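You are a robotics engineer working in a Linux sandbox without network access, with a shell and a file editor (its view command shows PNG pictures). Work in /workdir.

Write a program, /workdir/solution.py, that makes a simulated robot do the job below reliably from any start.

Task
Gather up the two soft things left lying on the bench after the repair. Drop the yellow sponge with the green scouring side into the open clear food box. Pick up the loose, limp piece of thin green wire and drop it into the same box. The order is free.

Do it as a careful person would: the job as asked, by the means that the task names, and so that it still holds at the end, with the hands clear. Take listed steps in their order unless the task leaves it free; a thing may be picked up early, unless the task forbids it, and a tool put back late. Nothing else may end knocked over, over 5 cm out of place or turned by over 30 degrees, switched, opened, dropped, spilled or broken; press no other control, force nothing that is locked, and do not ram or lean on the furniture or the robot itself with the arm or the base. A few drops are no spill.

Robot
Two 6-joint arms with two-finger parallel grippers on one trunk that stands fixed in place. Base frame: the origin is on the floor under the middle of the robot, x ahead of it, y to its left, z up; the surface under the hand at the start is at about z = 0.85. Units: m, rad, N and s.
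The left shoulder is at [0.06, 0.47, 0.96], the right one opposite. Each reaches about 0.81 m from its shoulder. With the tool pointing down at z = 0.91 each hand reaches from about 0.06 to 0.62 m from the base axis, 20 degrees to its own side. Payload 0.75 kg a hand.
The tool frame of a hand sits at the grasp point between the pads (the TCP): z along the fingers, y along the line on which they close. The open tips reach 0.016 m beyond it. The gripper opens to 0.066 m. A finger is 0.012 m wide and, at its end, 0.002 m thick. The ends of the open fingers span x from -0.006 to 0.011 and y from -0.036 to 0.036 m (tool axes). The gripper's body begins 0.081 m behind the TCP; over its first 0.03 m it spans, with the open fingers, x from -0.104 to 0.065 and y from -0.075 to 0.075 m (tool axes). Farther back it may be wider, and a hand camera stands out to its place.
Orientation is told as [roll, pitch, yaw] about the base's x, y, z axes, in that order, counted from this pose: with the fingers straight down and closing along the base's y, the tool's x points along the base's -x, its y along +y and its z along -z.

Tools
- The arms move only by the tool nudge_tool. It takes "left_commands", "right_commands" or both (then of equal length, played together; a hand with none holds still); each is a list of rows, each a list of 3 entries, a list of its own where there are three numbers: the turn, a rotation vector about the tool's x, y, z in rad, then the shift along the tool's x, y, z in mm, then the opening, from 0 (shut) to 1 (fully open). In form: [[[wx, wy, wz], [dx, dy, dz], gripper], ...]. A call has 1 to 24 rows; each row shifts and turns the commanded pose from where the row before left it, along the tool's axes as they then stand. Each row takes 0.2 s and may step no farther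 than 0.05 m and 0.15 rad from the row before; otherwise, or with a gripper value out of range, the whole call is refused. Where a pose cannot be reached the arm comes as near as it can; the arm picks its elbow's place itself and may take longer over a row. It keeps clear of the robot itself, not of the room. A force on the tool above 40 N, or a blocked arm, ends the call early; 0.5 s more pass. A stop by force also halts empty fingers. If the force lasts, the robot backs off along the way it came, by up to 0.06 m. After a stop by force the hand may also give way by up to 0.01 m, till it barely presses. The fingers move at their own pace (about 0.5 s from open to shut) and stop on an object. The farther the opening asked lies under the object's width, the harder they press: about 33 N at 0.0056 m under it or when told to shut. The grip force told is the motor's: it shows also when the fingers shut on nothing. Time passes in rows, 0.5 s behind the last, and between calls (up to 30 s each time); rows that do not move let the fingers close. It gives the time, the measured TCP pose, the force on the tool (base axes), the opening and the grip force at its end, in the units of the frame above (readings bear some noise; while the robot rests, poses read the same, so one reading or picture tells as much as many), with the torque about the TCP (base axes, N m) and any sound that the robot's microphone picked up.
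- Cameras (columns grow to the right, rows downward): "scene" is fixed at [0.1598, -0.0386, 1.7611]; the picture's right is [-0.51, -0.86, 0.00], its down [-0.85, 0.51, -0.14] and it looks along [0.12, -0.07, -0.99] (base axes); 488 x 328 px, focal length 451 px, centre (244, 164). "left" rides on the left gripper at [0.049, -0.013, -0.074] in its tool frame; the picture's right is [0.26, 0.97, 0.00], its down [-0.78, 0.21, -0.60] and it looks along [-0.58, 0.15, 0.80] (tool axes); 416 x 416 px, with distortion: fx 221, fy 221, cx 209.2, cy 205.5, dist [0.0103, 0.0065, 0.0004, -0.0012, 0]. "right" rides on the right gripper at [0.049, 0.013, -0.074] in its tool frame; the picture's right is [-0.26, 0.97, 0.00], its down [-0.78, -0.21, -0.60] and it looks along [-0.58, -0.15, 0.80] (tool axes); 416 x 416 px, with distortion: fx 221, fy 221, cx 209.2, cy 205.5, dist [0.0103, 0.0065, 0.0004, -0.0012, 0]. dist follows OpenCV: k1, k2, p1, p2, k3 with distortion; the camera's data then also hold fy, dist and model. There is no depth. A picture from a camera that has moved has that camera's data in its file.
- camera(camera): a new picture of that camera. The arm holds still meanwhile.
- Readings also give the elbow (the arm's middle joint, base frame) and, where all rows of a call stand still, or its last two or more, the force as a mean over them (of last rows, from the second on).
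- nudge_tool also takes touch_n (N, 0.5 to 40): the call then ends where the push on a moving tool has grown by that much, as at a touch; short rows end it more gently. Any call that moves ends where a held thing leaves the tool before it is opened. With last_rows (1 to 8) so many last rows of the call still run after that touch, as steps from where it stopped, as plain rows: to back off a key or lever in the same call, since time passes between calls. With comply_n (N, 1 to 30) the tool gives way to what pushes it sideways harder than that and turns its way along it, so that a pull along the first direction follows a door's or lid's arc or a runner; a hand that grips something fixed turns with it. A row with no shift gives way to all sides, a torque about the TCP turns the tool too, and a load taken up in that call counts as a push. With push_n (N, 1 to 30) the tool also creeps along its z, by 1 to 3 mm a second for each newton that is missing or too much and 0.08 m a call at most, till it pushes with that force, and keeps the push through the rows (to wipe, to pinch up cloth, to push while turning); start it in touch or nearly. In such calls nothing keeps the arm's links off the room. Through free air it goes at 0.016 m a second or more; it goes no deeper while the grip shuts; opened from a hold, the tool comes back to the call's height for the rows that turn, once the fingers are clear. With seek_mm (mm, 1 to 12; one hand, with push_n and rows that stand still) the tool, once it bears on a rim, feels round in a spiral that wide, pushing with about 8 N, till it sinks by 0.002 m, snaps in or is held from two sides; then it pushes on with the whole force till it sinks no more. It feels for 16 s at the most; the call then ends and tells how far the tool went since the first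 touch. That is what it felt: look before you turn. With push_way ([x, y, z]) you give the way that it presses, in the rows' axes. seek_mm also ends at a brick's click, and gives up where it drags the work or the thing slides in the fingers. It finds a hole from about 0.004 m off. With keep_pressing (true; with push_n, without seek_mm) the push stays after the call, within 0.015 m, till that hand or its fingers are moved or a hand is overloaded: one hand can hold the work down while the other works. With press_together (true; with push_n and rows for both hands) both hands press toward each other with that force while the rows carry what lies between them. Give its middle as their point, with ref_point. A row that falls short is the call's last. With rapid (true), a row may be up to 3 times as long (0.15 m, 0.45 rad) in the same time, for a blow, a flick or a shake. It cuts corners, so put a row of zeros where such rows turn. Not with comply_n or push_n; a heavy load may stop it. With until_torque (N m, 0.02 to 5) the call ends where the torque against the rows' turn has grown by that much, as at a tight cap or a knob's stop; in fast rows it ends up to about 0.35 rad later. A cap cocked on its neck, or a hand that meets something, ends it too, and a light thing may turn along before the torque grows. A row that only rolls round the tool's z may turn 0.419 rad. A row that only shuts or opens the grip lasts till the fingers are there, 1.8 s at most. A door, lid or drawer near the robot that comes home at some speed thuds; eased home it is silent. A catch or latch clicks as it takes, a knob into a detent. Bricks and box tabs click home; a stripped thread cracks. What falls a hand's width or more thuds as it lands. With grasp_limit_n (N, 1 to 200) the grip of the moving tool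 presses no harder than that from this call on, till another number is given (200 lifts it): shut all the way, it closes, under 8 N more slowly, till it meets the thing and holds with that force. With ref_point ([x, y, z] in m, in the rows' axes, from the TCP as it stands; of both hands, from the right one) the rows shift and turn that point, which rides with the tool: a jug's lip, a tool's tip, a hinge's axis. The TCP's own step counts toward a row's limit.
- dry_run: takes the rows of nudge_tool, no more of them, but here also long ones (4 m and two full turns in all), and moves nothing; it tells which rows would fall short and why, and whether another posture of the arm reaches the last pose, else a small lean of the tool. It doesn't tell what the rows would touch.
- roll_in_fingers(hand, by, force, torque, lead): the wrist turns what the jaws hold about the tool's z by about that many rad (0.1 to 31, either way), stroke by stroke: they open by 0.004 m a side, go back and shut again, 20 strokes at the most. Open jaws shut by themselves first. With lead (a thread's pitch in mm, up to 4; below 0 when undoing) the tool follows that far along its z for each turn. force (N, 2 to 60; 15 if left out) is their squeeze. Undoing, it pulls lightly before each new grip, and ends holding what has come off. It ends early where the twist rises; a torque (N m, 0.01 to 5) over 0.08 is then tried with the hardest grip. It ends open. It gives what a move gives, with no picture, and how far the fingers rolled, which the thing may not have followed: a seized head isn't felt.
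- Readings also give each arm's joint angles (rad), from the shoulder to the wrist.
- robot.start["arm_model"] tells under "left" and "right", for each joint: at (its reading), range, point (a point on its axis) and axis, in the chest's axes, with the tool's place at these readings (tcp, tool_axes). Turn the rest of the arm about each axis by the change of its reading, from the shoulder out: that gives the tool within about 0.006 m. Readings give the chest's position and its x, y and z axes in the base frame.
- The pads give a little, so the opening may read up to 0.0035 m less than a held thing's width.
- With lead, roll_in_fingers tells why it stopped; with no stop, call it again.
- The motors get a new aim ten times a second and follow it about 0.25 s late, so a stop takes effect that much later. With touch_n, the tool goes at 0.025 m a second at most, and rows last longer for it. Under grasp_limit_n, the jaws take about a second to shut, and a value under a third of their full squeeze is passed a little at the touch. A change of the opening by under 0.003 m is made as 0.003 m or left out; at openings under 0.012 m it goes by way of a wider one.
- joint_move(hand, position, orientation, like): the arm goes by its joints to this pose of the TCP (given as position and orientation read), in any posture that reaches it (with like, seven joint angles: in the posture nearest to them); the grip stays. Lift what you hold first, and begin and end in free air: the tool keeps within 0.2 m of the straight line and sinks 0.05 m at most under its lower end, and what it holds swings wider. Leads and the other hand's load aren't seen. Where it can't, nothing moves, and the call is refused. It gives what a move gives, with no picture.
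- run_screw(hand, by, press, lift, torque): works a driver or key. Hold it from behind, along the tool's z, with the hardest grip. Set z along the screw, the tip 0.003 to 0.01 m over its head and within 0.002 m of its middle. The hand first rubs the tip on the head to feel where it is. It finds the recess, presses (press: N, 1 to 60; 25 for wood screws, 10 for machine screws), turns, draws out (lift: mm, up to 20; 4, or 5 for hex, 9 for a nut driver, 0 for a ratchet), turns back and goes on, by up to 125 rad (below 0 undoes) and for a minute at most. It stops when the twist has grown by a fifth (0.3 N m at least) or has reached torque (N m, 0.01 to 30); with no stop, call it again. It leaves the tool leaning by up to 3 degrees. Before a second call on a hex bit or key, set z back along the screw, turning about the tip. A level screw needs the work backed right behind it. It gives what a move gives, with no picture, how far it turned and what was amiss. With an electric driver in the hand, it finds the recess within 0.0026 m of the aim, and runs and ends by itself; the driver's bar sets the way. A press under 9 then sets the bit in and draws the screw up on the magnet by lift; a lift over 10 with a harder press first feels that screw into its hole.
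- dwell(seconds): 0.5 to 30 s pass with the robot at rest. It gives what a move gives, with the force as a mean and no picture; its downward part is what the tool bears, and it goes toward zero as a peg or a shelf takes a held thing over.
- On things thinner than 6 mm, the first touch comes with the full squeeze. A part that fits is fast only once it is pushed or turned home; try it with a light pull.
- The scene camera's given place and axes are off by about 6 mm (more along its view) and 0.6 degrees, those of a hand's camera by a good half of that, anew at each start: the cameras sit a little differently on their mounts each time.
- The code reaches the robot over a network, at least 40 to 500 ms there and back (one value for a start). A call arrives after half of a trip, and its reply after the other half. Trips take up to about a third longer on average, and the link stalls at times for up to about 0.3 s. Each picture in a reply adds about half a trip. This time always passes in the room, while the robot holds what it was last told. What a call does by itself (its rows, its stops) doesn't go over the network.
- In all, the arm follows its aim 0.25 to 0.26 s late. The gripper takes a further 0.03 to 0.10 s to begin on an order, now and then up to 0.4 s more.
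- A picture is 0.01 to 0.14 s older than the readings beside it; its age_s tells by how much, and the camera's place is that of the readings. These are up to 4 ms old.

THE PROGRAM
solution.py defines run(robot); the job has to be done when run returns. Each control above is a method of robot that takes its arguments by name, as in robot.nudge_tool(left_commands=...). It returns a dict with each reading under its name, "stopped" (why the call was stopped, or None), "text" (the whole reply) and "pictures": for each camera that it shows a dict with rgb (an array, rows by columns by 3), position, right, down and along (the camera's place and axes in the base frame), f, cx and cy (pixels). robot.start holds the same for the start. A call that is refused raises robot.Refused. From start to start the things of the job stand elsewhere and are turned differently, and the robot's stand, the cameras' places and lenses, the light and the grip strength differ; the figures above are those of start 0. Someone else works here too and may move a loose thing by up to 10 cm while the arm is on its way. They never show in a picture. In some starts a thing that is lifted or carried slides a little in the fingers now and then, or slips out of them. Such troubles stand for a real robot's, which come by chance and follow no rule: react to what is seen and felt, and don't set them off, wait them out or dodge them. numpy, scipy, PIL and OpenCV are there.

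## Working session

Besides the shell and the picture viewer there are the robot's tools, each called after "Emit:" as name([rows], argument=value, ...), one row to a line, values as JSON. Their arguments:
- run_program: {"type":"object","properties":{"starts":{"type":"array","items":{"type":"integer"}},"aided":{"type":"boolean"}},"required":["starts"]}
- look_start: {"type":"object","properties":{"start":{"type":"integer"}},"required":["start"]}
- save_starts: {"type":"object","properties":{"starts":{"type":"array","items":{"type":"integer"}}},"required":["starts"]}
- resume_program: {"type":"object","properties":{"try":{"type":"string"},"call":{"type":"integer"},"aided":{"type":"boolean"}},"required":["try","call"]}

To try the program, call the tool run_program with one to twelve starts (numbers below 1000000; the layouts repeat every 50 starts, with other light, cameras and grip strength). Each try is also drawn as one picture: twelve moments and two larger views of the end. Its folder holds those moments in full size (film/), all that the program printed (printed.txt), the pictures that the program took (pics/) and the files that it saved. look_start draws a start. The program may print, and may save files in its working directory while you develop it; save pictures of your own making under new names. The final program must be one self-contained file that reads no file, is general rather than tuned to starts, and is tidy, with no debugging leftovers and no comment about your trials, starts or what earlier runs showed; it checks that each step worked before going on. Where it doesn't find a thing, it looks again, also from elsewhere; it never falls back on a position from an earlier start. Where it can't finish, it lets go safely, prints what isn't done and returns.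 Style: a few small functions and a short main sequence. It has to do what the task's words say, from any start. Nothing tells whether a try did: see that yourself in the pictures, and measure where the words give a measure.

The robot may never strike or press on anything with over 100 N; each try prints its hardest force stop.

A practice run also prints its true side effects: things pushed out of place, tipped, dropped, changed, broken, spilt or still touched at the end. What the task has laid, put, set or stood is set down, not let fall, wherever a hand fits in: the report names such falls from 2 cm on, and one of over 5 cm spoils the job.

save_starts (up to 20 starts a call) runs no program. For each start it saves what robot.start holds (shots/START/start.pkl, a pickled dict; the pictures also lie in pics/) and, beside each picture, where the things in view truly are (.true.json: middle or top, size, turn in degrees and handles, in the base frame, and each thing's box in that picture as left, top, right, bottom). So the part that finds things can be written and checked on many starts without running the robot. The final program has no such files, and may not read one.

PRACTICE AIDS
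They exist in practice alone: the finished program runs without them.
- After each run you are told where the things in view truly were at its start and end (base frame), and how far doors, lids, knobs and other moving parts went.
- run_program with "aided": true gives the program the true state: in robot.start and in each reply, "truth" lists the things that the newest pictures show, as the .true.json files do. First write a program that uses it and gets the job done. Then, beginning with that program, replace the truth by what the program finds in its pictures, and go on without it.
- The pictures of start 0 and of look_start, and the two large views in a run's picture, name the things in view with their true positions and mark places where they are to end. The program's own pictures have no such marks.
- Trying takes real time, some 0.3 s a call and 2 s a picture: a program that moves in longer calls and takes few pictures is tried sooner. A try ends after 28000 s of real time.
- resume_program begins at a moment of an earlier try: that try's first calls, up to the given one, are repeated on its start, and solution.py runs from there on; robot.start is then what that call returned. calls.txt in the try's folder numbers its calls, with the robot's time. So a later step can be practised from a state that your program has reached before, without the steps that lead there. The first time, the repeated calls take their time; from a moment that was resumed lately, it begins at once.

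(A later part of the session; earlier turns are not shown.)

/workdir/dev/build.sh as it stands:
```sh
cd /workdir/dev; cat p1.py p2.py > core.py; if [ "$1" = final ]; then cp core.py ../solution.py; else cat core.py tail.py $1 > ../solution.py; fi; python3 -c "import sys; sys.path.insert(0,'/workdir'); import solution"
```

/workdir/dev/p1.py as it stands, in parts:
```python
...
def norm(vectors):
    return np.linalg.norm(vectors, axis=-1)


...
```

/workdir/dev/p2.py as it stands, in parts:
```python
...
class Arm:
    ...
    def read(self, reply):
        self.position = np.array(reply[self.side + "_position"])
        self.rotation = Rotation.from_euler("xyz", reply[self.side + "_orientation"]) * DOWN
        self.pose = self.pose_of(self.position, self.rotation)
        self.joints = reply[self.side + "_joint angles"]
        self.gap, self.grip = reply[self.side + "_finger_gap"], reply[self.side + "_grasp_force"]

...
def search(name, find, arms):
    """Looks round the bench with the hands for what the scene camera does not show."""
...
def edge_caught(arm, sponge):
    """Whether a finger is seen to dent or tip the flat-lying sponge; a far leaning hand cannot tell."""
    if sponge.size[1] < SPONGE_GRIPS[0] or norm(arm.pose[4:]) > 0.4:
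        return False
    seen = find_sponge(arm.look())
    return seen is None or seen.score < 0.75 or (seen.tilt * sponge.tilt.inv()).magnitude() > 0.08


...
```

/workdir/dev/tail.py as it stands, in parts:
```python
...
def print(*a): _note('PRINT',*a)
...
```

```bash
cd /workdir/dev; cat p1.py
```

```text
"""Gathers the green wire and the sponge from the bench into the clear food box.

The scene camera tells roughly where things are; the camera of the working hand
guides the last centimetres. After each drop the box is inspected from above, and
whatever is not in it yet is looked for and fetched again.
"""
from collections import namedtuple
from contextlib import suppress

import cv2
import numpy as np
from scipy.optimize import least_squares
from scipy.signal import fftconvolve
from scipy.spatial.transform import Rotation

BENCH = 0.85
WORK_AREA = np.array([[0.18, -0.64], [0.72, 0.36]])
BOX_SIZE = np.array([0.162, 0.090, 0.060])
BOX_CORNER, BOX_TAPER, BOX_FLANGE = 0.026, 0.009, 0.010
SPONGE_SIZES = np.array([[0.094, 0.064, 0.032], [0.094, 0.032, 0.064], [0.064, 0.032, 0.094]])
SPONGE_CORNER = 0.0085
WIRE_LENGTH = 0.115

OPEN, CANT = 0.066, 0.105
SPONGE_GRIPS = 0.042, 0.016     # lying flat, lying on its side
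LEAST_GRIP = 0.55
GENTLE_SQUEEZE, FULL_SQUEEZE = 7, 200   # a hard squeeze makes the wire stick to the pads
RELEASE_HEIGHT = 0.019  # the sponge has to sink out of the open fingers, or it wedges between them
FINGER_TIP = np.array([0.002, 0.0, 0.016])
TIP_CORNERS = np.array([[0.008, -0.033, 0.016], [0.008, 0.033, 0.016]])
HAND_LENGTH = 0.2
ARM_LENGTH = 0.578      # shoulder to wrist; on a straighter arm, friction reads as a large force
PICK_RANGE = 0.64
MOST_LEAN, MOST_SLOPE = 0.62, 0.3       # of the hand, and of the sponge, over the box
TRAVEL_HEIGHT = BENCH + 0.145
SEARCH_SPOTS = [(0.45, 0.4), (0.48, 0.17), (0.38, 0.0)]
ATTEMPTS, PATIENCE = 24, 8     # in all; at one thing before turning to the other

UP = np.array([0.0, 0.0, 1.0])
LEVEL = Rotation.identity()
DOWN = Rotation.from_euler("y", np.pi)

# top: middle of the upper face; tilt: how far the hand's readings are turned off
# the truth there; score: how well the outline matched.
Solid = namedtuple("Solid", "top yaw size tilt score")


# ---------------------------------------------------------------- geometry

def norm(vectors):
    return np.linalg.norm(vectors, axis=-1)


def wrap(angle, period=2 * np.pi):
    return (angle + period / 2) % period - period / 2


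def turn(yaw):
    return Rotation.from_rotvec(yaw * UP)


def local(solid, points):
    """Points in the solid's own axes, counted from the middle of its top."""
    return turn(-solid.yaw).apply(points - solid.top)


def outside(points, size, corner):
    """Signed distance of points from a centred, rounded rectangle."""
    beyond = np.abs(points[..., :2]) - size[:2] / 2 + corner
    return norm(np.maximum(beyond, 0)) + np.minimum(beyond.max(-1), 0) - corner


def outline(size, corner, spacing=0.004):
    """Points along a centred, rounded rectangle, and their outward normals."""
    angles = np.linspace(0, 2 * np.pi, 40, endpoint=False) + np.pi / 40
    normals = np.c_[np.cos(angles), np.sin(angles), 0 * angles]
    ring = np.sign(normals) * (size / 2 - corner) + corner * normals
    ring = np.vstack([ring, ring[:1]])
    way = np.r_[0, np.cumsum(norm(np.diff(ring, axis=0)))]
    stops = np.arange(0, way[-1], spacing)
    points = np.array([np.interp(stops, way, column) for column in ring.T]).T
    normals = np.cross(np.roll(points, -1, 0) - np.roll(points, 1, 0), UP)
    return points, normals / norm(normals)[:, None]


def direction(points):
    """Yaw of the line that fits the points best."""
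    axis = np.linalg.svd(points[:, :2] - points[:, :2].mean(0), full_matrices=False)[2][0]
    return np.arctan2(axis[1], axis[0])


def middle_of(points):
    return (points.min(0) + points.max(0)) / 2


def area_round(point, reach):
    return point[:2] + [[-reach], [reach]]


def lies_in(area, point):
    return np.all(point[:2] > area[0]) and np.all(point[:2] < area[1])


# ---------------------------------------------------------------- seeing

class View:
    """A picture, balanced so that the bench is white, with its camera's geometry.

    A hand camera's view has the TCP as its pivot: its true axes are turned about
    that point by a tilt that the readings do not show.
    """

    def __init__(self, picture, pivot=None):
        rgb = np.asarray(picture["rgb"], np.float32)
        grey = rgb.mean(-1)
        self.rgb = rgb / np.median(rgb[grey >= 0.7 * np.percentile(grey, 92)], axis=0).clip(1)
        self.grey = self.rgb.mean(-1)
        self.origin = np.array(picture["position"], float)
        self.axes = np.array([picture["right"], picture["down"], picture["along"]], float)
        self.focal = picture["f"]
        self.matrix = np.array([[self.focal, 0, picture["cx"] - 0.5],
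                                [0, picture.get("fy", self.focal), picture["cy"] - 0.5], [0, 0, 1]])
        self.distortion = np.array(picture.get("dist", np.zeros(5)), float)
        self.on_hand = pivot is not None
        self.pivot = pivot if self.on_hand else self.origin

    def eye(self, tilt):
        return self.pivot + tilt.apply(self.origin - self.pivot)

    def pixels(self, points, tilt=LEVEL):
        seen = (points.reshape(-1, 3) - self.eye(tilt)) @ tilt.apply(self.axes).T
        flat = (seen[:, :2] / seen[:, 2:].clip(1e-6)).clip(-3, 3)
        square = (flat ** 2).sum(1, keepdims=True)
        k1, k2, p1, p2, k3 = self.distortion
        flat = (flat * (1 + k1 * square + k2 * square ** 2 + k3 * square ** 3
                        + 2 * flat @ [[p2], [p1]]) + square * [p2, p1])
        return (flat @ self.matrix[:2, :2] + self.matrix[:2, 2]).reshape(*points.shape[:-1], 2)

    def rays(self, pixels):
        flat = cv2.undistortPoints(np.array(pixels, float).reshape(-1, 1, 2), self.matrix, self.distortion)
        return np.c_[flat[:, 0], np.ones(len(flat))] @ self.axes

    def on_plane(self, pixels, height, tilt=LEVEL):
        rays, eye = tilt.apply(self.rays(pixels)), self.eye(tilt)
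        return eye + rays * (height - eye[2]) / np.minimum(rays[:, 2:], -1e-3)

    def sample(self, image, points, tilt=LEVEL):
        """The image's values at a 2-D array of points; 0 outside the picture."""
        return cv2.remap(image, self.pixels(points, tilt).astype(np.float32), None, cv2.INTER_LINEAR)

    def pixel_size(self, point):
        return norm(point - self.origin) / self.focal


def square(width):
    return np.ones((int(width), int(width)), np.uint8)


def fit_solid(view, pixels, guess, corner, taper=0.0, inset=0.0, height_slack=0.012):
    """Fits an upright solid, narrower by `taper` at its foot, to pixels `inset` within its silhouette.

    Returns it and each pixel's error, in pixels.
    """
    rays, pixel = view.rays(pixels), view.pixel_size(guess.top)
    depths = np.linspace(0, 1, 9)[:, None, None]
    slack = np.array([height_slack, 0.05, 0.05] if view.on_hand else [0.003, 1e-4, 1e-4])

    def solid_at(x):
        return guess._replace(top=x[:3], yaw=x[5], tilt=Rotation.from_rotvec([x[3], x[4], 0]))

    def misfit(solid):
        eye = local(solid, view.eye(solid.tilt))
        ways = (turn(-solid.yaw) * solid.tilt).apply(rays)
        cuts = eye - ways * (depths * solid.size[2] + eye[2]) / ways[:, 2:]
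        return (outside(cuts, solid.size, corner) + taper * depths[..., 0]).min(0) / pixel + inset

    def residuals(x):
        errors = misfit(solid_at(x))
        damped = errors / (1 + errors ** 2) ** 0.3
        return np.r_[damped * np.sqrt(80 / len(errors)), (x[2:5] - [BENCH + guess.size[2], 0, 0]) / slack]

    start = np.r_[guess.top, guess.tilt.as_rotvec()[:2], guess.yaw]
    solid = solid_at(least_squares(residuals, start, x_scale=[1, 1, 1, 10, 10, 10], max_nfev=30).x)
    return solid, np.abs(misfit(solid))


def sponge_mask(view):
    """Broad patches of the sponge's green or yellow."""
    red, green, blue = cv2.split(cv2.GaussianBlur(view.rgb, (0, 0), 0.7))
    coloured = (green - np.minimum(red, blue) > 0.13 * (green + 0.2)) & (green > 0.72 * red) & (green > blue)
    closed = cv2.morphologyEx(coloured.astype(np.uint8), cv2.MORPH_CLOSE, square(3))
    return cv2.morphologyEx(closed, cv2.MORPH_OPEN, square(11 if view.on_hand else 5))


def find_sponge(view):
    """The sponge, on whichever face it lies, or None."""
    mask = sponge_mask(view)
    black = ((view.grey < 0.33) & (cv2.dilate(mask, square(5)) == 0)).astype(np.uint8)
    hidden = cv2.dilate(black, square(9), borderValue=1)
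    found = []
    for contour in cv2.findContours(mask, cv2.RETR_EXTERNAL, cv2.CHAIN_APPROX_NONE)[0]:
        pixels = contour[:, 0]
        patch = view.on_plane(pixels, BENCH + SPONGE_SIZES[0, 2])
        middle, sides, angle = cv2.minAreaRect(patch[:, :2].astype(np.float32))
        edge = pixels[hidden[pixels[:, 1], pixels[:, 0]] == 0]
        inner = view.rgb[cv2.erode(cv2.drawContours(0 * mask, [contour], 0, 1, cv2.FILLED), square(3)) > 0]
        green = inner[:, 1] > 1.15 * inner[:, 0]
        plain = green.mean() > 0.3 or inner[~green, 1].std() < 0.2 * inner[~green, 1].mean()
        if not (lies_in(WORK_AREA, np.array(middle)) and min(sides) > 0.024 and 0.05 < max(sides) < 0.25
                and plain and len(edge) > 0.35 * len(pixels)):
            continue
        edge = edge[::1 + len(edge) // 150]
        for size, trust in zip(SPONGE_SIZES, (1, 0.85, 0.7)):
            for yaw in np.radians(angle) + np.array([0, np.pi / 2]):
                guess = Solid(np.r_[middle, BENCH + size[2]], yaw, size, LEVEL, 0)
                sponge, errors = fit_solid(view, edge, guess, SPONGE_CORNER, inset=0.6)
                oddness = np.hypot((sponge.top[2] - guess.top[2]) / 0.06, sponge.tilt.magnitude() / 0.4)
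                match = np.exp(-errors ** 2 / 4).mean() / (1 + oddness ** 2)
                found.append(sponge._replace(score=trust * match * (1 if green.any() else 0.8)))
    best = max(found, key=lambda sponge: sponge.score, default=None)
    return best if best and best.score > 0.4 else None


def without_glints(view):
    opened = cv2.morphologyEx(view.grey, cv2.MORPH_OPEN, square(3))
    return cv2.GaussianBlur(opened, (0, 0), 0.9 if view.on_hand else 0.6)


def box_guesses(view, area, count=6, cell=0.003):
    """Likely places of the box: where all quarters of its rim are darker inside than outside."""
    half = 33
    xs, ys = (np.arange(low - half * cell, high + half * cell, cell) for low, high in area.T)
    grid = np.stack(np.meshgrid(xs, ys, [BENCH + BOX_SIZE[2]], indexing="ij"), -1)[:, :, 0]
    grey = view.sample(without_glints(view), grid)
    slope = np.array(np.gradient(cv2.GaussianBlur(grey, (0, 0), 0.8)))
    slope *= cv2.erode((grey > 0.55).astype(np.uint8), square(3))
    slope -= [cv2.GaussianBlur(part, (0, 0), 3) for part in slope]
    slope /= np.hypot(*slope) + 0.015
    points, normals = outline(BOX_SIZE, BOX_CORNER, cell)
    quarters = 2 * (points[:, 0] > 0) + (points[:, 1] > 0)
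    yaws, scores = np.arange(0, np.pi, np.pi / 36), []
    for yaw in yaws:
        stencils = np.zeros((4, 2, 2 * half + 1, 2 * half + 1), np.float32)
        rows, columns = (half - np.round(turn(yaw).apply(points)[:, :2] / cell).astype(int)).T
        stencils[quarters, :, rows, columns] = turn(yaw).apply(normals)[:, :2]
        scores.append(np.sqrt(fftconvolve(slope[None], stencils, "valid", axes=(2, 3)).sum(1).clip(0)).sum(0))
    best, yaws = np.max(scores, 0), yaws[np.argmax(scores, 0)]
    peaks = np.argwhere(best == cv2.dilate(best, square(7)))
    peaks = sorted(map(tuple, peaks), key=lambda peak: -best[peak])[:count]
    return [Solid(grid[half:, half:][peak], yaws[peak], BOX_SIZE, LEVEL, 0) for peak in peaks]


def box_silhouette(view, box):
    """The box's silhouette as points in the plane of its rim, and their outward normals."""
    rim, normals = outline(BOX_SIZE, BOX_CORNER)
    eye = local(box, view.eye(box.tilt))
    foot = rim - BOX_TAPER * normals - BOX_SIZE[2] * UP
    foot = eye + (foot - eye) * eye[2] / (eye[2] + BOX_SIZE[2])
    points = np.where(((foot - rim) * normals).sum(1, keepdims=True) > 0, foot, rim)
    return turn(box.yaw).apply(points) + box.top, turn(box.yaw).apply(normals)


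def refine_box(view, box):
    """Draws the box's silhouette onto the steps in brightness near it, and scores the match.

    The clear plastic darkens the white bench and lightens the dark floor beyond its edge.
    """
    smooth = without_glints(view)
    clean = sponge_mask(view) == 0
    polarity = sum(sign * cv2.erode((clean & ground).astype(np.float32), square(5), borderValue=0)
                   for sign, ground in ((1, smooth > 0.5), (-1, (smooth > 0.2) & (smooth < 0.6))))

    def steps_at(offsets):
        points, normals = box_silhouette(view, box)
        across = points[:, None] + offsets[:, None] * normals[:, None]
        reach = np.maximum(1.5 * view.pixel_size(points), 0.0015)[:, None, None] * normals[:, None]
        far_in, inner, outer, far_out = (view.sample(smooth, across + k * reach, box.tilt) for k in (-3, -1, 1, 3))
        sign = view.sample(polarity, across, box.tilt)
        shading = (sign * (far_out - outer)).clip(0) + (sign * (inner - far_in)).clip(0)
        return across, sign * (outer - inner) - shading / 2

    for span in (0.012, 0.008, 0.005, 0.003, 0.003):
        offsets = np.arange(-span, span, 0.0005)
        across, steps = steps_at(offsets)
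        steps = (np.roll(steps, 1, 0) + steps + np.roll(steps, -1, 0)) / 3 * (steps != 0)
        edge = across[np.arange(len(across)), np.argmax(steps * np.exp(-(offsets / span) ** 2), axis=1)]
        edge = edge[steps.max(1) > 0.015]
        if len(edge) < 15:
            return box._replace(score=0)
        box = fit_solid(view, view.pixels(edge, box.tilt), box, BOX_CORNER, BOX_TAPER, height_slack=0.002)[0]
    return box._replace(score=np.clip(steps_at(np.zeros(1))[1] / 0.05, -1, 1).mean())


def find_box(view, area=WORK_AREA):
    box = max((refine_box(view, guess) for guess in box_guesses(view, area)), key=lambda box: box.score)
    return box if box.score > 0.47 else None


def wire_strands(view):
    """Pixels of each thin green line on a bright ground, the most telling first."""
    scale = 3 if view.on_hand else 1
    rgb = cv2.GaussianBlur(view.rgb, (0, 0), 0.7) if view.on_hand else view.rgb
    ground = cv2.morphologyEx(rgb, cv2.MORPH_CLOSE, square(5 * scale))
    ridge = 1 - rgb[..., 0] / ground[..., 0].clip(0.01)
    tint = cv2.GaussianBlur(rgb[..., 1] - rgb[..., 0], (0, 0), 0.7)
    tint -= cv2.blur(cv2.morphologyEx(cv2.blur(tint, (3, 3)), cv2.MORPH_OPEN, square(15)), (5, 5)).clip(-0.05)
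    line = (ridge > 0.12) & (tint > 0.013 * scale) & (ground.min(-1) > 0.45)
    line &= cv2.dilate(sponge_mask(view), square(5)) == 0
    clutter = (view.rgb.max(-1) < 0.42) | (rgb[..., 0] - rgb[..., 1] > 0.15)
    count, labels = cv2.connectedComponents(cv2.dilate(line.astype(np.uint8), square(7)))
    strands = []
    for label in np.flatnonzero(np.bincount(labels[line], minlength=count) >= 10):
        strand, border = line & (labels == label), ~line & (labels == label)
        if clutter[border].mean() < 0.12 and np.median(tint[strand]) > 0.02 * scale:
            strands.append(strand)
    strands.sort(key=lambda strand: -(ridge * tint)[strand].sum())
    return [np.argwhere(strand)[:, ::-1] for strand in strands]


def find_wire(view, area=WORK_AREA):
    """Points along the wire on the bench, or None."""
    for pixels in wire_strands(view):
        points = view.on_plane(pixels, BENCH)
        span = norm(np.ptp(points, axis=0))
        if lies_in(area, middle_of(points)) and 0.35 * WIRE_LENGTH < span < 1.6 * WIRE_LENGTH:
            return points[np.unique(np.round(points / 0.002), axis=0, return_index=True)[1]]
    return None
```

```bash
cd /workdir/dev; cat tail.py; ls ../runs | tail -30; cat summ.py; cat piv.py
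```

```text
# ======================= development harness =======================
import pickle as _pk, sys as _sys, traceback as _tb
_LOG=[]; _TXT=[]; _TR={}
def _note(*a): _TXT.append(' '.join(str(x) for x in a))
def _fmt(o):
    if o is None: return 'None'
    if isinstance(o,Solid): return f"top{np.round(o.top*1000).astype(int)} yaw{np.degrees(o.yaw):.1f} tilt{np.round(np.degrees(o.tilt.as_rotvec()[:2]),1)} h{o.size[2]*1000:.0f} s{o.score:.2f}"
    if isinstance(o,np.ndarray) and o.ndim==2: return f"n{len(o)} mid{np.round(o.mean(0)*1000).astype(int)} span{norm(np.ptp(o,axis=0))*1000:.0f}"
    if isinstance(o,np.ndarray) and o.dtype!=bool: return str(np.round(o*1000,1))
    return str(o)
def _caller():
    f=_sys._getframe(2); n=[]
    while f and f.f_code.co_name!='run' and f.f_code.co_name!='_run':
        if not f.f_code.co_name.startswith(('_','<')) and f.f_code.co_name not in('go','play','look','nudge_tool','joint_move'): n.append(f.f_code.co_name)
        f=f.f_back
    return '<'.join(n[:2])
def _truth(r):
    for t in r.get('truth') or []:
        if t['name'] in('sponge','food box','green wire'):
            k=(tuple(t['centre']),t.get('yaw'),t.get('top_z'),t.get('tilt'))
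            if _TR.get(t['name'])!=k: _TR[t['name']]=k; _note('      TRUE',t['name'],*[x for x in k if x is not None])
class _Proxy:
    def __init__(s,r): s.r=r; s.start=r.start; s.Refused=r.Refused; s.n=0; s.last=r.start; _truth(r.start)
    def camera(s,camera):
        r=s.r.camera(camera=camera); s.n+=1
        _LOG.append(dict(n=s.n,who=_caller(),cam=camera,pic=r['pictures'][camera],read={k:v for k,v in s.last.items() if k not in('pictures','text')},truth=r.get('truth')))
        _note(s.n,'PIC',len(_LOG)-1,camera,_caller()); _truth(r); return r
    def joint_move(s,**kw): return s._log(s.r.joint_move(**kw),kw['hand'])
    def nudge_tool(s,**kw): return s._log(s.r.nudge_tool(**kw),'left' if 'left_commands' in kw else 'right')
    def _log(s,r,d):
        s.n+=1; s.last=r
        _note(s.n,f"t{r['time_s']}",d[0],_caller(),np.round(np.array(r[d+'_position'])*1000,1),np.round(np.degrees(r[d+'_orientation'])).astype(int),'Fz',r[d+'_ft_force'][2],'gap',r[d+'_finger_gap'],r[d+'_grasp_force'],r['stopped'] or '',[l for l in r['text'].split('\n') if not l.startswith(('left_','right_','chest','time_s','right joints','left joints','truth'))] or ''); _truth(r); return r
_DEPTH=[0]
def _wrap(name):
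    f=globals()[name]
    def _g(*a,**k):
        _DEPTH[0]+=1
        try: o=f(*a,**k)
        finally: _DEPTH[0]-=1
        if not _DEPTH[0]:
            _note('    ',name,_fmt(o))
            if _LOG: _LOG[-1].setdefault('out',[]).append((name,tuple(o) if isinstance(o,Solid) else o))
        return o
    globals()[name]=_g
for _n in ('find_box','find_sponge','find_wire','refine_box','colour_at_tips','follow_wire','free_spot','wire_is_in','sponge_is_in'):
    if _n in globals(): _wrap(_n)
ITEMS=[i._replace(find=globals()[i.find.__name__],is_in=globals()[i.is_in.__name__]) for i in ITEMS]
_print=print
def print(*a): _note('PRINT',*a)
_run=run
def run(robot):
    try: _run(_Proxy(robot))
    except Exception: _note(_tb.format_exc()); _print(_tb.format_exc()[-200:])
    _pk.dump(_LOG,open('log.pkl','wb')); open('notes.txt','w').write('\n'.join(_TXT)+'\n')
040_start116
040_start117
040_start119
040_start123
040_start125
040_start130
040_start83
040_start84
041_start116
041_start154
041_start156
041_start159
041_start166
041_start169
041_start175
041_start176
041_start180
041_start184
042_start150
042_start151
042_start152
042_start153
042_start155
042_start157
042_start176
042_start184
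042_start204
042_start209
042_start216
042_start226
import sys,glob,re,numpy as np
for d in sorted(glob.glob(f'/workdir/runs/{sys.argv[1]}*'),key=lambda d:(d.split('/')[-1][:3],int(d.split('start')[-1]))):
    try: L=open(d+'/notes.txt').read().split('\n')
    except Exception: print(d,'no notes'); continue
    ev=[]; T={}; t=''
    for l in L:
        m=re.match(r'\d+ t([\d.]+) ',l)
        if m: t=m.group(1)
        m=re.match(r'\s+TRUE (\w+ ?\w*) \(([^)]*)\)(.*)',l)
        if m: T[m.group(1).strip()]=(np.array(eval(m.group(2))),m.group(3).split())
        if l.startswith('PRINT'): ev.append(f'[{t}] '+l[6:].replace('Starting over: ','')[:70])
        if 'Traceback' in l: ev.append('CRASH '+[x for x in L if x][-1][:100])
        if 'PIC' in l and 'edge_caught' in l: ev.append('e')
        if 'PIC' in l and 'deliver' in l: ev.append('g')
        if 'work_on_bench<empty' in l: ev.append(f'[{t}] strip')
        if 'return_to_pick' in l: ev.append('back')
        if 'PIC' in l and 'search' in l: ev.append('s')
        if 'set_opening<set_down' in l: ev.append(f'[{t}] relay')
        if re.match(r'\s+(wire|sponge)_is_in True',l): ev.append(l.split()[0][0].upper()+'in')
        if 'thud' in l: ev.append('thud')
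    out=''
    if len(T)==3:
        b,x=T['food box']; a=np.radians(float(x[0])); Rm=np.array([[np.cos(a),np.sin(a),0],[-np.sin(a),np.cos(a),0],[0,0,1]])
        out=' '.join(f"{k[0]}{np.round(Rm@(T[k][0]-[b[0],b[1],.85])*1000).astype(int).tolist()}" for k in ('green wire','sponge'))
    print(d.split('/')[-1],f't={t}',out,'|',' '.join(ev))
import sys,glob,re,numpy as np
for d in sorted(glob.glob(f'/workdir/runs/{sys.argv[1]}*')):
    L=open(d+'/notes.txt').read().split('\n'); w=None; tcp=None; seq=[]; on=False
    for i,l in enumerate(L):
        m=re.match(r'\s+TRUE green wire \(([^)]*)\) (\S+)',l)
        if m: w=(np.array(eval(m.group(1))),float(m.group(2)))
        m=re.match(r'\d+ t([\d.]+) (\w) (\S+) \[([^\]]*)\] \[([^\]]*)\]',l)
        if m:
            if on and tcp is not None and who.startswith(('rise<pick','carry')) or (on and m.group(3).startswith('set_opening<') and 'pick' not in m.group(3)):
                seq.append(f"{who[:5]}:h{norm(w[0][:2]*1000-tcp[:2]):.0f},z{w[0][2]*1000-tcp[2]:.0f},top{w[1]*1000-tcp[2]:.0f}" if (norm:=np.linalg.norm) else '')
            who=m.group(3); tcp=np.array(m.group(4).split(),float)
            if who.startswith('set_opening<pick_wire'): on=True; seq=[]; g=l.split('gap')[1].split()[:2]
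            elif on and who.startswith('set_opening<'):
                m2=re.match(r'\s+TRUE green wire \(([^)]*)\) (\S+)',L[i+1])
                print(d.split('/')[-1],g,' '.join(seq),who[12:],'->',m2 and (eval(m2.group(1))[2],m2.group(2))); on=False
```

```bash
cd /workdir/runs; for s in 042_start157 042_start216 042_start150; do echo == $s; awk '/pick_sponge/{f=1} f' $s/notes.txt | cut -c1-170 | head -60; done
```

```text
== 042_start157
38 t61.0 r look_at<pick_sponge [ 472.4 -379.4  992.8] [ 2  1 82] Fz 2.3 gap 0.0657 0.1  
39 PIC 11 right look_at<pick_sponge
     find_sponge top[ 471 -347  879] yaw82.0 tilt[-0.1  0.6] h32 s0.95
40 t63.3 r straddle<pick_sponge [ 473.3 -349.4  945.8] [ 6  0 82] Fz -1.3 gap 0.0657 0.0  
41 PIC 12 right straddle<pick_sponge
     find_sponge top[ 471 -350  878] yaw81.9 tilt[-1.6  0.7] h32 s0.94
42 t64.6 r straddle<pick_sponge [ 478.2 -345.6  938. ] [ 5 -2 82] Fz 6.1 gap 0.0657 0.0  
43 t65.5 r straddle<pick_sponge [ 475.3 -348.4  919. ] [ 6 -2 82] Fz 5.3 gap 0.0657 0.1  
44 PIC 13 right straddle<pick_sponge
     find_sponge top[ 471 -350  879] yaw81.9 tilt[-1.3  0.6] h32 s0.95
45 t67.0 r close_in<straddle [ 476.9 -348.5  902.7] [ 6 -2 82] Fz 5.2 gap 0.0657 0.2  
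46 t67.9 r close_in<straddle [ 476.6 -348.6  898. ] [ 5 -2 82] Fz 5.3 gap 0.0657 0.1  
47 t68.8 r close_in<straddle [ 471.5 -349.2  896. ] [ 7 -2 82] Fz 2.6 gap 0.0657 0.1  
      TRUE sponge (0.47, -0.352, 0.866) 0.882
48 t69.8 r close_in<straddle [ 468.7 -348.4  896.2] [ 8 -2 82] Fz 0.0 gap 0.0657 0.0  
      TRUE sponge (0.467, -0.351, 0.866) 0.882
49 t70.7 r close_in<straddle [ 469.  -348.3  895.9] [ 7 -2 82] Fz 2.2 gap 0.0657 0.1  
50 t71.7 r close_in<straddle [ 470.9 -347.5  895.8] [ 7 -2 82] Fz 2.6 gap 0.0657 0.1  
51 t72.6 r close_in<straddle [ 471.4 -347.3  892.9] [ 7 -2 82] Fz 5.2 gap 0.0657 0.0  
52 t73.5 r close_in<straddle [ 470.5 -348.1  889.6] [ 7 -2 82] Fz 6.6 gap 0.0657 0.6  
      TRUE sponge (0.466, -0.351, 0.867) 0.883
53 t74.5 r close_in<straddle [ 469.9 -348.1  887.2] [ 7 -2 82] Fz 7.0 gap 0.0657 0.1  
      TRUE sponge (0.466, -0.351, 0.867) 0.885
54 PIC 14 right edge_caught<pick_sponge
     find_sponge top[ 464 -349  881] yaw81.6 tilt[-1.1  4.8] h32 s0.84
55 t75.8 r close_in<pick_sponge [ 467.4 -347.3  878.3] [ 8 -2 82] Fz 7.9 gap 0.066 0.6  
      TRUE sponge (0.463, -0.351, 0.871) 0.893
56 t76.8 r close_in<pick_sponge [ 467.3 -347.1  874.7] [ 8 -2 82] Fz 7.3 gap 0.066 0.2  
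      TRUE sponge (0.462, -0.351, 0.872) 0.897
57 t77.9 r set_opening<pick_sponge [ 467.1 -346.6  874. ] [ 8 -2 82] Fz 7.0 gap 0.0436 4.5  
      TRUE sponge (0.464, -0.351, 0.874) 0.901
58 t79.8 r rise<pick_sponge [ 467.2 -347.5  972.6] [10 -1 82] Fz -7.5 gap 0.0426 1.8  
      TRUE sponge (0.461, -0.352, 0.96) 0.993
59 t84.5 r carry<deliver [440.3 -20.1 986.4] [ -1 -18  75] Fz -7.1 gap 0.0426 2.0  
      TRUE sponge (0.438, -0.022, 0.971) 1.014
60 PIC 15 scene look_from_above<deliver
      TRUE sponge (0.438, -0.021, 0.971) 1.014
     refine_box top[450 -24 910] yaw72.4 tilt[-0.  0.] h60 s0.49
61 t86.0 r close_in<drop_in [441.9 -14.6 975.4] [ -1 -19  75] Fz 6.3 gap 0.0426 2.3  
      TRUE sponge (0.44, -0.016, 0.961) 1.003
62 t86.9 r close_in<drop_in [440.1 -16.3 961.6] [ -1 -18  74] Fz 5.3 gap 0.0426 2.2  
      TRUE sponge (0.438, -0.017, 0.947) 0.989
63 t88.1 r close_in<drop_in [440.1 -15.9 943.4] [ -1 -19  74] Fz 4.8 gap 0.0426 2.5  
      TRUE sponge (0.437, -0.017, 0.928) 0.971
64 t89.0 r close_in<drop_in [439.6 -16.2 935.7] [ -1 -19  75] Fz 5.3 gap 0.0426 2.0  
      TRUE sponge (0.437, -0.017, 0.921) 0.963
65 t90.0 r close_in<drop_in [439.8 -16.3 934.8] [ -1 -19  75] Fz 1.9 gap 0.0426 2.5  
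      TRUE sponge (0.437, -0.017, 0.92) 0.963
66 t91.5 r set_opening<drop_in [440.  -15.9 934.6] [ -1 -19  75] Fz 3.7 gap 0.0657 0.0  
      TRUE sponge (0.448, -0.014, 0.888) 0.921
      TRUE green wire (0.429, -0.019, 0.855) 0.855
67 t92.9 r rise<empty_hand [439.1 -15.8 982.3] [ -1 -18  75] Fz -5.3 gap 0.0657 0.0  
68 PIC 16 right colour_at_tips<load_clings
     colour_at_tips [False False]
69 t94.5 r look_at<inspect [430.3 -58.7 988.4] [-4 -6 74] Fz -7.5 gap 0.0657 0.0  
70 PIC 17 right look_at<inspect
     find_box top[441 -16 910] yaw74.7 tilt[-1.2  0.1] h60 s0.87
     sponge_is_in True
71 t99.0 r park<clear_away [ 240.6 -558.1 1092.2] [ 1  1 18] Fz -7.3 gap 0.0657 0.0  
72 t99.8 r park<clear_away [ 240.3 -559.2 1093.3] [ 1  1 18] Fz -7.5 gap 0.0657 0.0  
== 042_start216
69 t116.0 r look_at<pick_sponge [ 547.3 -365.8 1004. ] [ 1  0 84] Fz -8.4 gap 0.0653 0.2  
70 PIC 20 right look_at<pick_sponge
     find_sponge top[ 559 -327  883] yaw85.5 tilt[-1.4  0.3] h32 s0.95
71 t118.3 r straddle<pick_sponge [ 561.  -327.4  944.5] [ 7 -1 86] Fz -5.4 gap 0.0653 0.1  
72 PIC 21 right straddle<pick_sponge
     find_sponge top[ 561 -333  882] yaw85.6 tilt[-3.5 -0.3] h32 s0.95
73 t119.9 r straddle<pick_sponge [ 565.6 -329.7  938.7] [ 7 -3 86] Fz 2.7 gap 0.0653 0.0  
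74 t120.8 r straddle<pick_sponge [ 567.4 -331.4  922.3] [ 6 -4 85] Fz 5.9 gap 0.0653 0.1  
75 PIC 22 right straddle<pick_sponge
     find_sponge top[ 561 -334  882] yaw85.4 tilt[-4.1 -0.2] h32 s0.94
76 t122.5 r close_in<straddle [ 568.  -331.3  906. ] [ 6 -4 85] Fz 6.6 gap 0.0653 0.0  
77 t123.4 r close_in<straddle [ 566.  -333.3  898.7] [ 7 -3 85] Fz 5.4 gap 0.0653 0.0  
78 t124.4 r close_in<straddle [ 565.5 -332.   897.8] [ 7 -3 85] Fz 1.6 gap 0.0653 0.1  
79 t125.3 r close_in<straddle [ 563.3 -331.9  897.2] [ 8 -3 85] Fz 1.8 gap 0.0653 0.0  
      TRUE sponge (0.561, -0.335, 0.866) 0.882
80 t126.2 r close_in<straddle [ 559.7 -332.   897.6] [ 9 -3 85] Fz -1.5 gap 0.0653 0.0  
      TRUE sponge (0.558, -0.335, 0.866) 0.882
81 t127.2 r close_in<straddle [ 559.8 -330.9  896.2] [ 9 -4 85] Fz -2.3 gap 0.0653 0.0  
      TRUE sponge (0.557, -0.334, 0.866) 0.882
82 t128.1 r close_in<straddle [ 561.  -330.5  895.4] [ 9 -4 85] Fz 5.5 gap 0.0653 0.1  
83 t129.1 r close_in<straddle [ 559.9 -330.7  889.9] [ 9 -4 85] Fz 5.4 gap 0.0657 0.3  
      TRUE sponge (0.557, -0.334, 0.867) 0.883
84 PIC 23 right edge_caught<pick_sponge
     find_sponge top[ 556 -333  883] yaw84.8 tilt[-4.2  1.7] h32 s0.89
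85 t130.5 r close_in<pick_sponge [ 558.8 -330.6  883.5] [ 9 -4 85] Fz 7.3 gap 0.0657 0.1  
      TRUE sponge (0.556, -0.334, 0.867) 0.885
86 t131.4 r close_in<pick_sponge [ 557.9 -329.4  880.1] [ 9 -4 85] Fz 6.8 gap 0.0657 0.5  
87 t132.5 r close_in<pick_sponge [ 555.7 -327.7  874.6] [10 -5 85] Fz 3.8 gap 0.066 0.7  
      TRUE sponge (0.55, -0.333, 0.875) 0.902
88 t133.6 r set_opening<pick_sponge [ 555.4 -327.8  872.2] [10 -4 85] Fz 2.5 gap 0.0416 0.4  
      TRUE sponge (0.55, -0.333, 0.883) 0.916
89 t134.8 r set_opening<pick_sponge [ 555.  -328.1  871.5] [10 -4 85] Fz -0.2 gap 0.0182 12.8  
      TRUE sponge (0.556, -0.333, 0.882) 0.916
90 t137.4 r rise<pick_sponge [ 557.5 -329.5  966.8] [ 3  1 86] Fz -8.5 gap 0.0188 12.7  
      TRUE sponge (0.558, -0.333, 0.979) 1.014
     free_spot [415.   0. 850.]
91 t142.2 r carry<set_down [4.118e+02 5.000e-01 9.820e+02] [-12 -14 127] Fz -2.2 gap 0.0188 12.2  
      TRUE sponge (0.415, -0.007, 0.989) 1.028
92 t144.0 r close_in<set_down [411.    2.6 930.7] [-12 -14 127] Fz 4.9 gap 0.0188 11.9  
      TRUE sponge (0.414, -0.005, 0.937) 0.977
93 t145.1 r close_in<set_down [409.8   1.4 918.2] [-12 -14 127] Fz 4.4 gap 0.0188 11.8  
      TRUE sponge (0.412, -0.006, 0.925) 0.965
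94 t146.1 r close_in<set_down [411.6   3.2 916.8] [-13 -14 127] Fz 4.0 gap 0.0188 11.9  
      TRUE sponge (0.414, -0.004, 0.923) 0.964
95 t147.0 r close_in<set_down [411.4   1.9 912.7] [-13 -14 127] Fz 2.9 gap 0.0188 12.7  
      TRUE sponge (0.414, -0.005, 0.919) 0.959
96 t148.6 r set_opening<set_down [411.5   1.7 912.4] [-13 -14 127] Fz -0.5 gap 0.0436 0.1  
      TRUE sponge (0.412, 0.001, 0.883) 0.915
97 t150.6 r rise<empty_hand [4.118e+02 8.000e-01 9.699e+02] [-14  -5 125] Fz -8.0 gap 0.0436 0.2  
98 PIC 24 right colour_at_tips<load_clings
     colour_at_tips [False  True]
99 t152.5 r load_clings<empty_hand [473.6   2.  993.3] [-30   6 125] Fz -4.7 gap 0.0436 0.0  
100 PIC 25 right colour_at_tips<load_clings
     colour_at_tips [False False]
101 t154.6 r load_clings<empty_hand [413.3   2.9 976.5] [-15  -5 125] Fz -2.8 gap 0.0436 0.1  
102 t158.5 r park<clear_away [ 240.9 -558.4 1092.5] [ 1  1 17] Fz -8.5 gap 0.0657 0.1  
103 t159.4 r park<clear_away [ 239.5 -560.  1094.4] [ 1  1 17] Fz -8.9 gap 0.0657 0.1  
104 PIC 26 scene look_from_above
     find_box top[572  70 907] yaw8.7 tilt[0. 0.] h60 s0.84
     find_wire None
== 042_start150
42 t68.9 r look_at<pick_sponge [ 430.2 -239.3  996.9] [  2   1 102] Fz 4.1 gap 0.066 0.0  
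43 PIC 13 right look_at<pick_sponge
     find_sponge top[ 412 -222  879] yaw104.0 tilt[ 1.8 -1.1] h32 s0.94
44 t71.3 r straddle<pick_sponge [ 416.1 -220.2  949.3] [  8   2 104] Fz 0.4 gap 0.066 0.1  
45 PIC 14 right straddle<pick_sponge
     find_sponge top[ 415 -221  881] yaw104.3 tilt[ 2.1 -2. ] h32 s0.95
46 t72.8 r straddle<pick_sponge [ 419.3 -217.7  938.3] [  8   2 104] Fz 7.0 gap 0.066 0.0  
47 t73.8 r straddle<pick_sponge [ 418.9 -217.1  921.4] [  8   2 104] Fz 6.8 gap 0.066 0.0  
48 PIC 15 right straddle<pick_sponge
     find_sponge top[ 415 -221  881] yaw104.4 tilt[ 2.  -2.1] h32 s0.95
49 t75.5 r close_in<straddle [ 418.2 -217.3  902.4] [  9   2 104] Fz 3.2 gap 0.066 0.1  
50 t76.5 r close_in<straddle [ 419.6 -217.6  898.9] [  9   2 105] Fz 6.3 gap 0.066 0.0  
51 t77.5 r close_in<straddle [ 415.7 -220.5  898.2] [ 10   2 105] Fz 3.8 gap 0.066 0.1  
52 t78.4 r close_in<straddle [ 413.1 -220.7  898.5] [ 11   2 105] Fz 1.3 gap 0.066 0.1  
      TRUE sponge (0.409, -0.216, 0.866) 0.882
53 t79.4 r close_in<straddle [ 412.6 -220.   898. ] [ 11   2 105] Fz 3.9 gap 0.066 0.0  
54 t80.4 r close_in<straddle [ 414.1 -218.7  897.7] [ 10   1 105] Fz 5.4 gap 0.066 0.2  
55 t81.3 r close_in<straddle [ 413.9 -219.   893.3] [ 10   1 105] Fz 6.7 gap 0.066 0.0  
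56 t82.3 r close_in<straddle [ 413.2 -219.7  889.9] [ 11   2 105] Fz 6.9 gap 0.066 0.1  
      TRUE sponge (0.408, -0.216, 0.867) 0.883
57 PIC 16 right edge_caught<pick_sponge
     find_sponge top[ 411 -222  882] yaw104.4 tilt[ 1.2 -0.9] h32 s0.90
58 t84.0 r close_in<pick_sponge [ 411.8 -220.8  881.4] [ 11   2 105] Fz 8.3 gap 0.066 0.0  
      TRUE sponge (0.407, -0.217, 0.868) 0.887
59 t85.0 r close_in<pick_sponge [ 411.2 -221.6  878.3] [ 11   2 105] Fz 8.9 gap 0.066 0.2  
      TRUE sponge (0.406, -0.217, 0.868) 0.888
60 t87.2 r set_opening<pick_sponge [ 410.  -221.6  877.9] [ 12   2 105] Fz 1.5 gap 0.0432 5.9 stopped in row 1 (right hand): the held thing left the tool; the commanded p
      TRUE sponge (0.405, -0.217, 0.869) 0.89
61 t89.2 r rise<pick_sponge [ 407.6 -222.6  980.4] [ 13   3 105] Fz -9.3 gap 0.0426 3.1  
      TRUE sponge (0.397, -0.22, 0.961) 0.988
62 t93.4 r carry<deliver [354.4 -82.9 996.6] [ -3   2 -14] Fz -7.9 gap 0.0426 2.6  
      TRUE sponge (0.351, -0.072, 0.978) 1.009
63 PIC 17 scene look_from_above<deliver
      TRUE sponge (0.35, -0.072, 0.978) 1.008
     refine_box top[356 -66 909] yaw157.8 tilt[0. 0.] h60 s0.18
64 t96.7 r carry<deliver [ 354.6 -277.6  988.1] [ -3   3 -14] Fz 3.0 gap 0.0426 2.9  
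      TRUE sponge (0.354, -0.269, 0.969) 0.999
65 PIC 18 scene look_from_above<deliver
      TRUE sponge (0.353, -0.269, 0.968) 0.999
     find_box top[355 -71 904] yaw164.4 tilt[0. 0.] h60 s0.75
66 t100.4 r carry<deliver [354.2 -85.3 996.3] [ -3   2 -14] Fz -7.6 gap 0.0426 2.9  
      TRUE sponge (0.351, -0.074, 0.977) 1.008
67 PIC 19 scene look_from_above<deliver
     refine_box top[356 -67 910] yaw160.8 tilt[0. 0.] h60 s0.17
68 t102.2 r close_in<drop_in [355.1 -77.6 970.1] [ -1   2 -14] Fz 6.5 gap 0.0426 2.7  
      TRUE sponge (0.352, -0.066, 0.952) 0.981
69 t103.5 r close_in<drop_in [353.  -80.3 957. ] [ -2   3 -14] Fz 6.1 gap 0.0426 3.2  
      TRUE sponge (0.35, -0.069, 0.938) 0.968
70 t104.4 r close_in<drop_in [352.9 -81.2 953.9] [ -3   3 -14] Fz -0.7 gap 0.0426 2.8  
      TRUE sponge (0.35, -0.07, 0.935) 0.965
71 t105.6 r close_in<drop_in [355.1 -80.3 939.3] [ -3   2 -14] Fz 6.4 gap 0.0422 2.8  
      TRUE sponge (0.352, -0.069, 0.92) 0.951
72 t106.6 r close_in<drop_in [354.4 -81.2 932.8] [ -3   2 -15] Fz 6.4 gap 0.0422 2.6  
      TRUE sponge (0.351, -0.07, 0.913) 0.944
      TRUE food box (0.344, -0.073, 0.88) -15.0 0
      TRUE green wire (0.353, -0.058, 0.855) 0.855
73 t107.5 r close_in<drop_in [352.9 -81.1 928.5] [ -3   3 -15] Fz -0.7 gap 0.0422 2.5  
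      TRUE sponge (0.349, -0.07, 0.908) 0.941
      TRUE food box (0.345, -0.072, 0.88) -15.0 0
74 t109.1 r set_opening<drop_in [352.9 -81.2 928.3] [ -3   3 -15] Fz 2.6 gap 0.066 0.0  
```

```bash
cd /workdir/dev; cat > edge.py <<'EOF'
import sys,glob,re,numpy as np
for d in sorted(glob.glob('/workdir/runs/0[34]*')):
    if int(d.split('/')[-1][:3])<36: continue
    try: L=open(d+'/notes.txt').read().split('\n')
    except Exception: continue
    prev=None
    for i,l in enumerate(L):
        if 'PIC' in l and 'straddle' in l:
            for k in (1,2,3):
                m=re.search(r'find_sponge .*tilt\[([^\]]*)\] h(\d+) s([\d.]+)',L[i+k])
                if m and float(m.group(3))>=.75: prev=np.array(m.group(1).split(),float); break
        if 'PIC' in l and 'edge_caught' in l:
            m=None
            for k in (1,2,3):
                m=m or re.search(r'find_sponge .*tilt\[([^\]]*)\] h(\d+) s([\d.]+)',L[i+k])
            t=np.radians(np.linalg.norm(np.array(m.group(1).split(),float)-prev)) if m else None
            # outcome
            out='retry'
            for j in range(i+1,min(i+14,len(L))):
                if 'straddle' in L[j] and 'PIC' not in L[j]: break
                if 'set_opening<pick_sponge' in L[j]:
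                    g=L[j].split('gap')[1].split()[:2]
                    tr=[x for x in L[j+1:j+3] if 'TRUE sponge' in x]
                    out=f"{g} {tr[0].split()[-1] if tr else ''}"; break
            print(d.split('/')[-1],None if t is None else round(t,3),m and m.group(3),out)
EOF
python3 edge.py | sort -k2 -n | awk '{print}' | tail -100
```

```text
041_start184 0.0 0.85 ['0.0403', '6.5'] 0.883
039_start59 0.002 0.74 retry
039_start79 0.002 0.93 ['0.0407', '6.8'] 0.883
040_start104 0.002 0.92 ['0.0442', '5.7'] 0.883
040_start106 0.002 0.94 ['0.0401', '6.7'] 0.883
040_start112 0.002 0.93 ['0.0435', '6.1'] 0.883
040_start116 0.002 0.90 ['0.0438', '6.2'] 0.883
040_start123 0.002 0.95 ['0.0406', '5.9'] 0.883
041_start175 0.002 0.79 ['0.041', '6.7'] 0.883
039_start59 0.003 0.95 ['0.0437', '5.5'] 0.883
041_start154 0.003 0.88 ['0.0437', '5.8'] 0.883
041_start156 0.003 0.87 ['0.0403', '6.9'] 0.883
039_start54 0.004 0.95 ['0.0429', '6.7'] 0.883
039_start75 0.004 0.95 ['0.0431', '6.8'] 0.883
040_start104 0.004 0.88 ['0.0435', '6.1'] 0.883
040_start119 0.004 0.86 ['0.0352', '9.6'] 0.883
041_start159 0.004 0.93 ['0.0418', '6.1'] 0.883
040_start117 0.005 0.92 ['0.0411', '7.1'] 0.883
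042_start209 0.005 0.94 ['0.043', '6.1'] 0.883
039_start74 0.006 0.92 ['0.0404', '5.8'] 0.883
039_start82 0.006 0.90 ['0.044', '5.7'] 0.883
040_start119 0.006 0.91 ['0.0403', '6.6'] 0.883
040_start125 0.006 0.92 ['0.0406', '6.3'] 0.883
040_start84 0.006 0.93 ['0.0405', '6.7'] 0.883
041_start154 0.006 0.93 ['0.0405', '6.3'] 0.883
041_start169 0.006 0.86 ['0.044', '6.2'] 0.883
041_start176 0.006 0.93 ['0.0433', '6.3'] 0.883
042_start184 0.006 0.82 ['0.0447', '4.8'] 0.883
042_start204 0.006 0.94 ['0.0407', '7.1'] 0.883
039_start79 0.007 0.83 ['0.0437', '6.2'] 0.883
041_start116 0.007 0.86 ['0.0405', '6.9'] 0.883
041_start169 0.007 0.93 ['0.0442', '5.9'] 0.883
039_start66 0.008 0.92 ['0.0417', '6.2'] 0.883
039_start77 0.008 0.93 ['0.0437', '5.2'] 0.883
040_start130 0.008 0.89 ['0.0413', '6.6'] 0.883
042_start155 0.008 0.92 ['0.0428', '6.1'] 0.883
039_start78 0.009 0.92 ['0.0433', '6.5'] 0.883
040_start109 0.009 0.95 ['0.0406', '6.6'] 0.883
040_start117 0.009 0.94 ['0.0429', '5.5'] 0.883
042_start153 0.009 0.90 ['0.0411', '7.0'] 0.883
042_start226 0.009 0.92 ['0.0407', '7.1'] 0.883
040_start109 0.01 0.73 retry
042_start152 0.01 0.83 ['0.0418', '5.9'] 0.883
040_start83 0.011 0.90 ['0.041', '5.9'] 0.883
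042_start151 0.011 0.90 ['0.0414', '6.2'] 0.883
042_start176 0.015 0.90 ['0.0411', '6.9'] 0.883
039_start54 0.016 0.87 ['0.0426', '6.4'] 0.883
041_start180 0.017 0.80 ['0.0409', '7.1'] 0.883
039_start80 0.021 0.88 ['0.0441', '5.9'] 0.883
042_start204 0.021 0.82 ['0.0403', '6.5'] 0.883
042_start150 0.025 0.90 ['0.0432', '5.9'] 0.89
042_start216 0.033 0.89 ['0.0416', '0.4'] 0.916
039_start81 0.037 0.91 ['0.0404', '6.2'] 0.883
039_start76 0.061 0.84 ['0.0407', '7.1'] 0.883
042_start157 0.073 0.84 ['0.0436', '4.5'] 0.901
041_start116 0.11 0.77 retry
```

```bash
cd /workdir/dev; sed -i 's/(seen.tilt \* sponge.tilt.inv()).magnitude() > 0.08/(seen.tilt * sponge.tilt.inv()).magnitude() > 0.03/' p2.py; grep -n "magnitude() > 0.0" p2.py; sh build.sh
```

```text
354:    return seen is None or seen.score < 0.75 or (seen.tilt * sponge.tilt.inv()).magnitude() > 0.03
```

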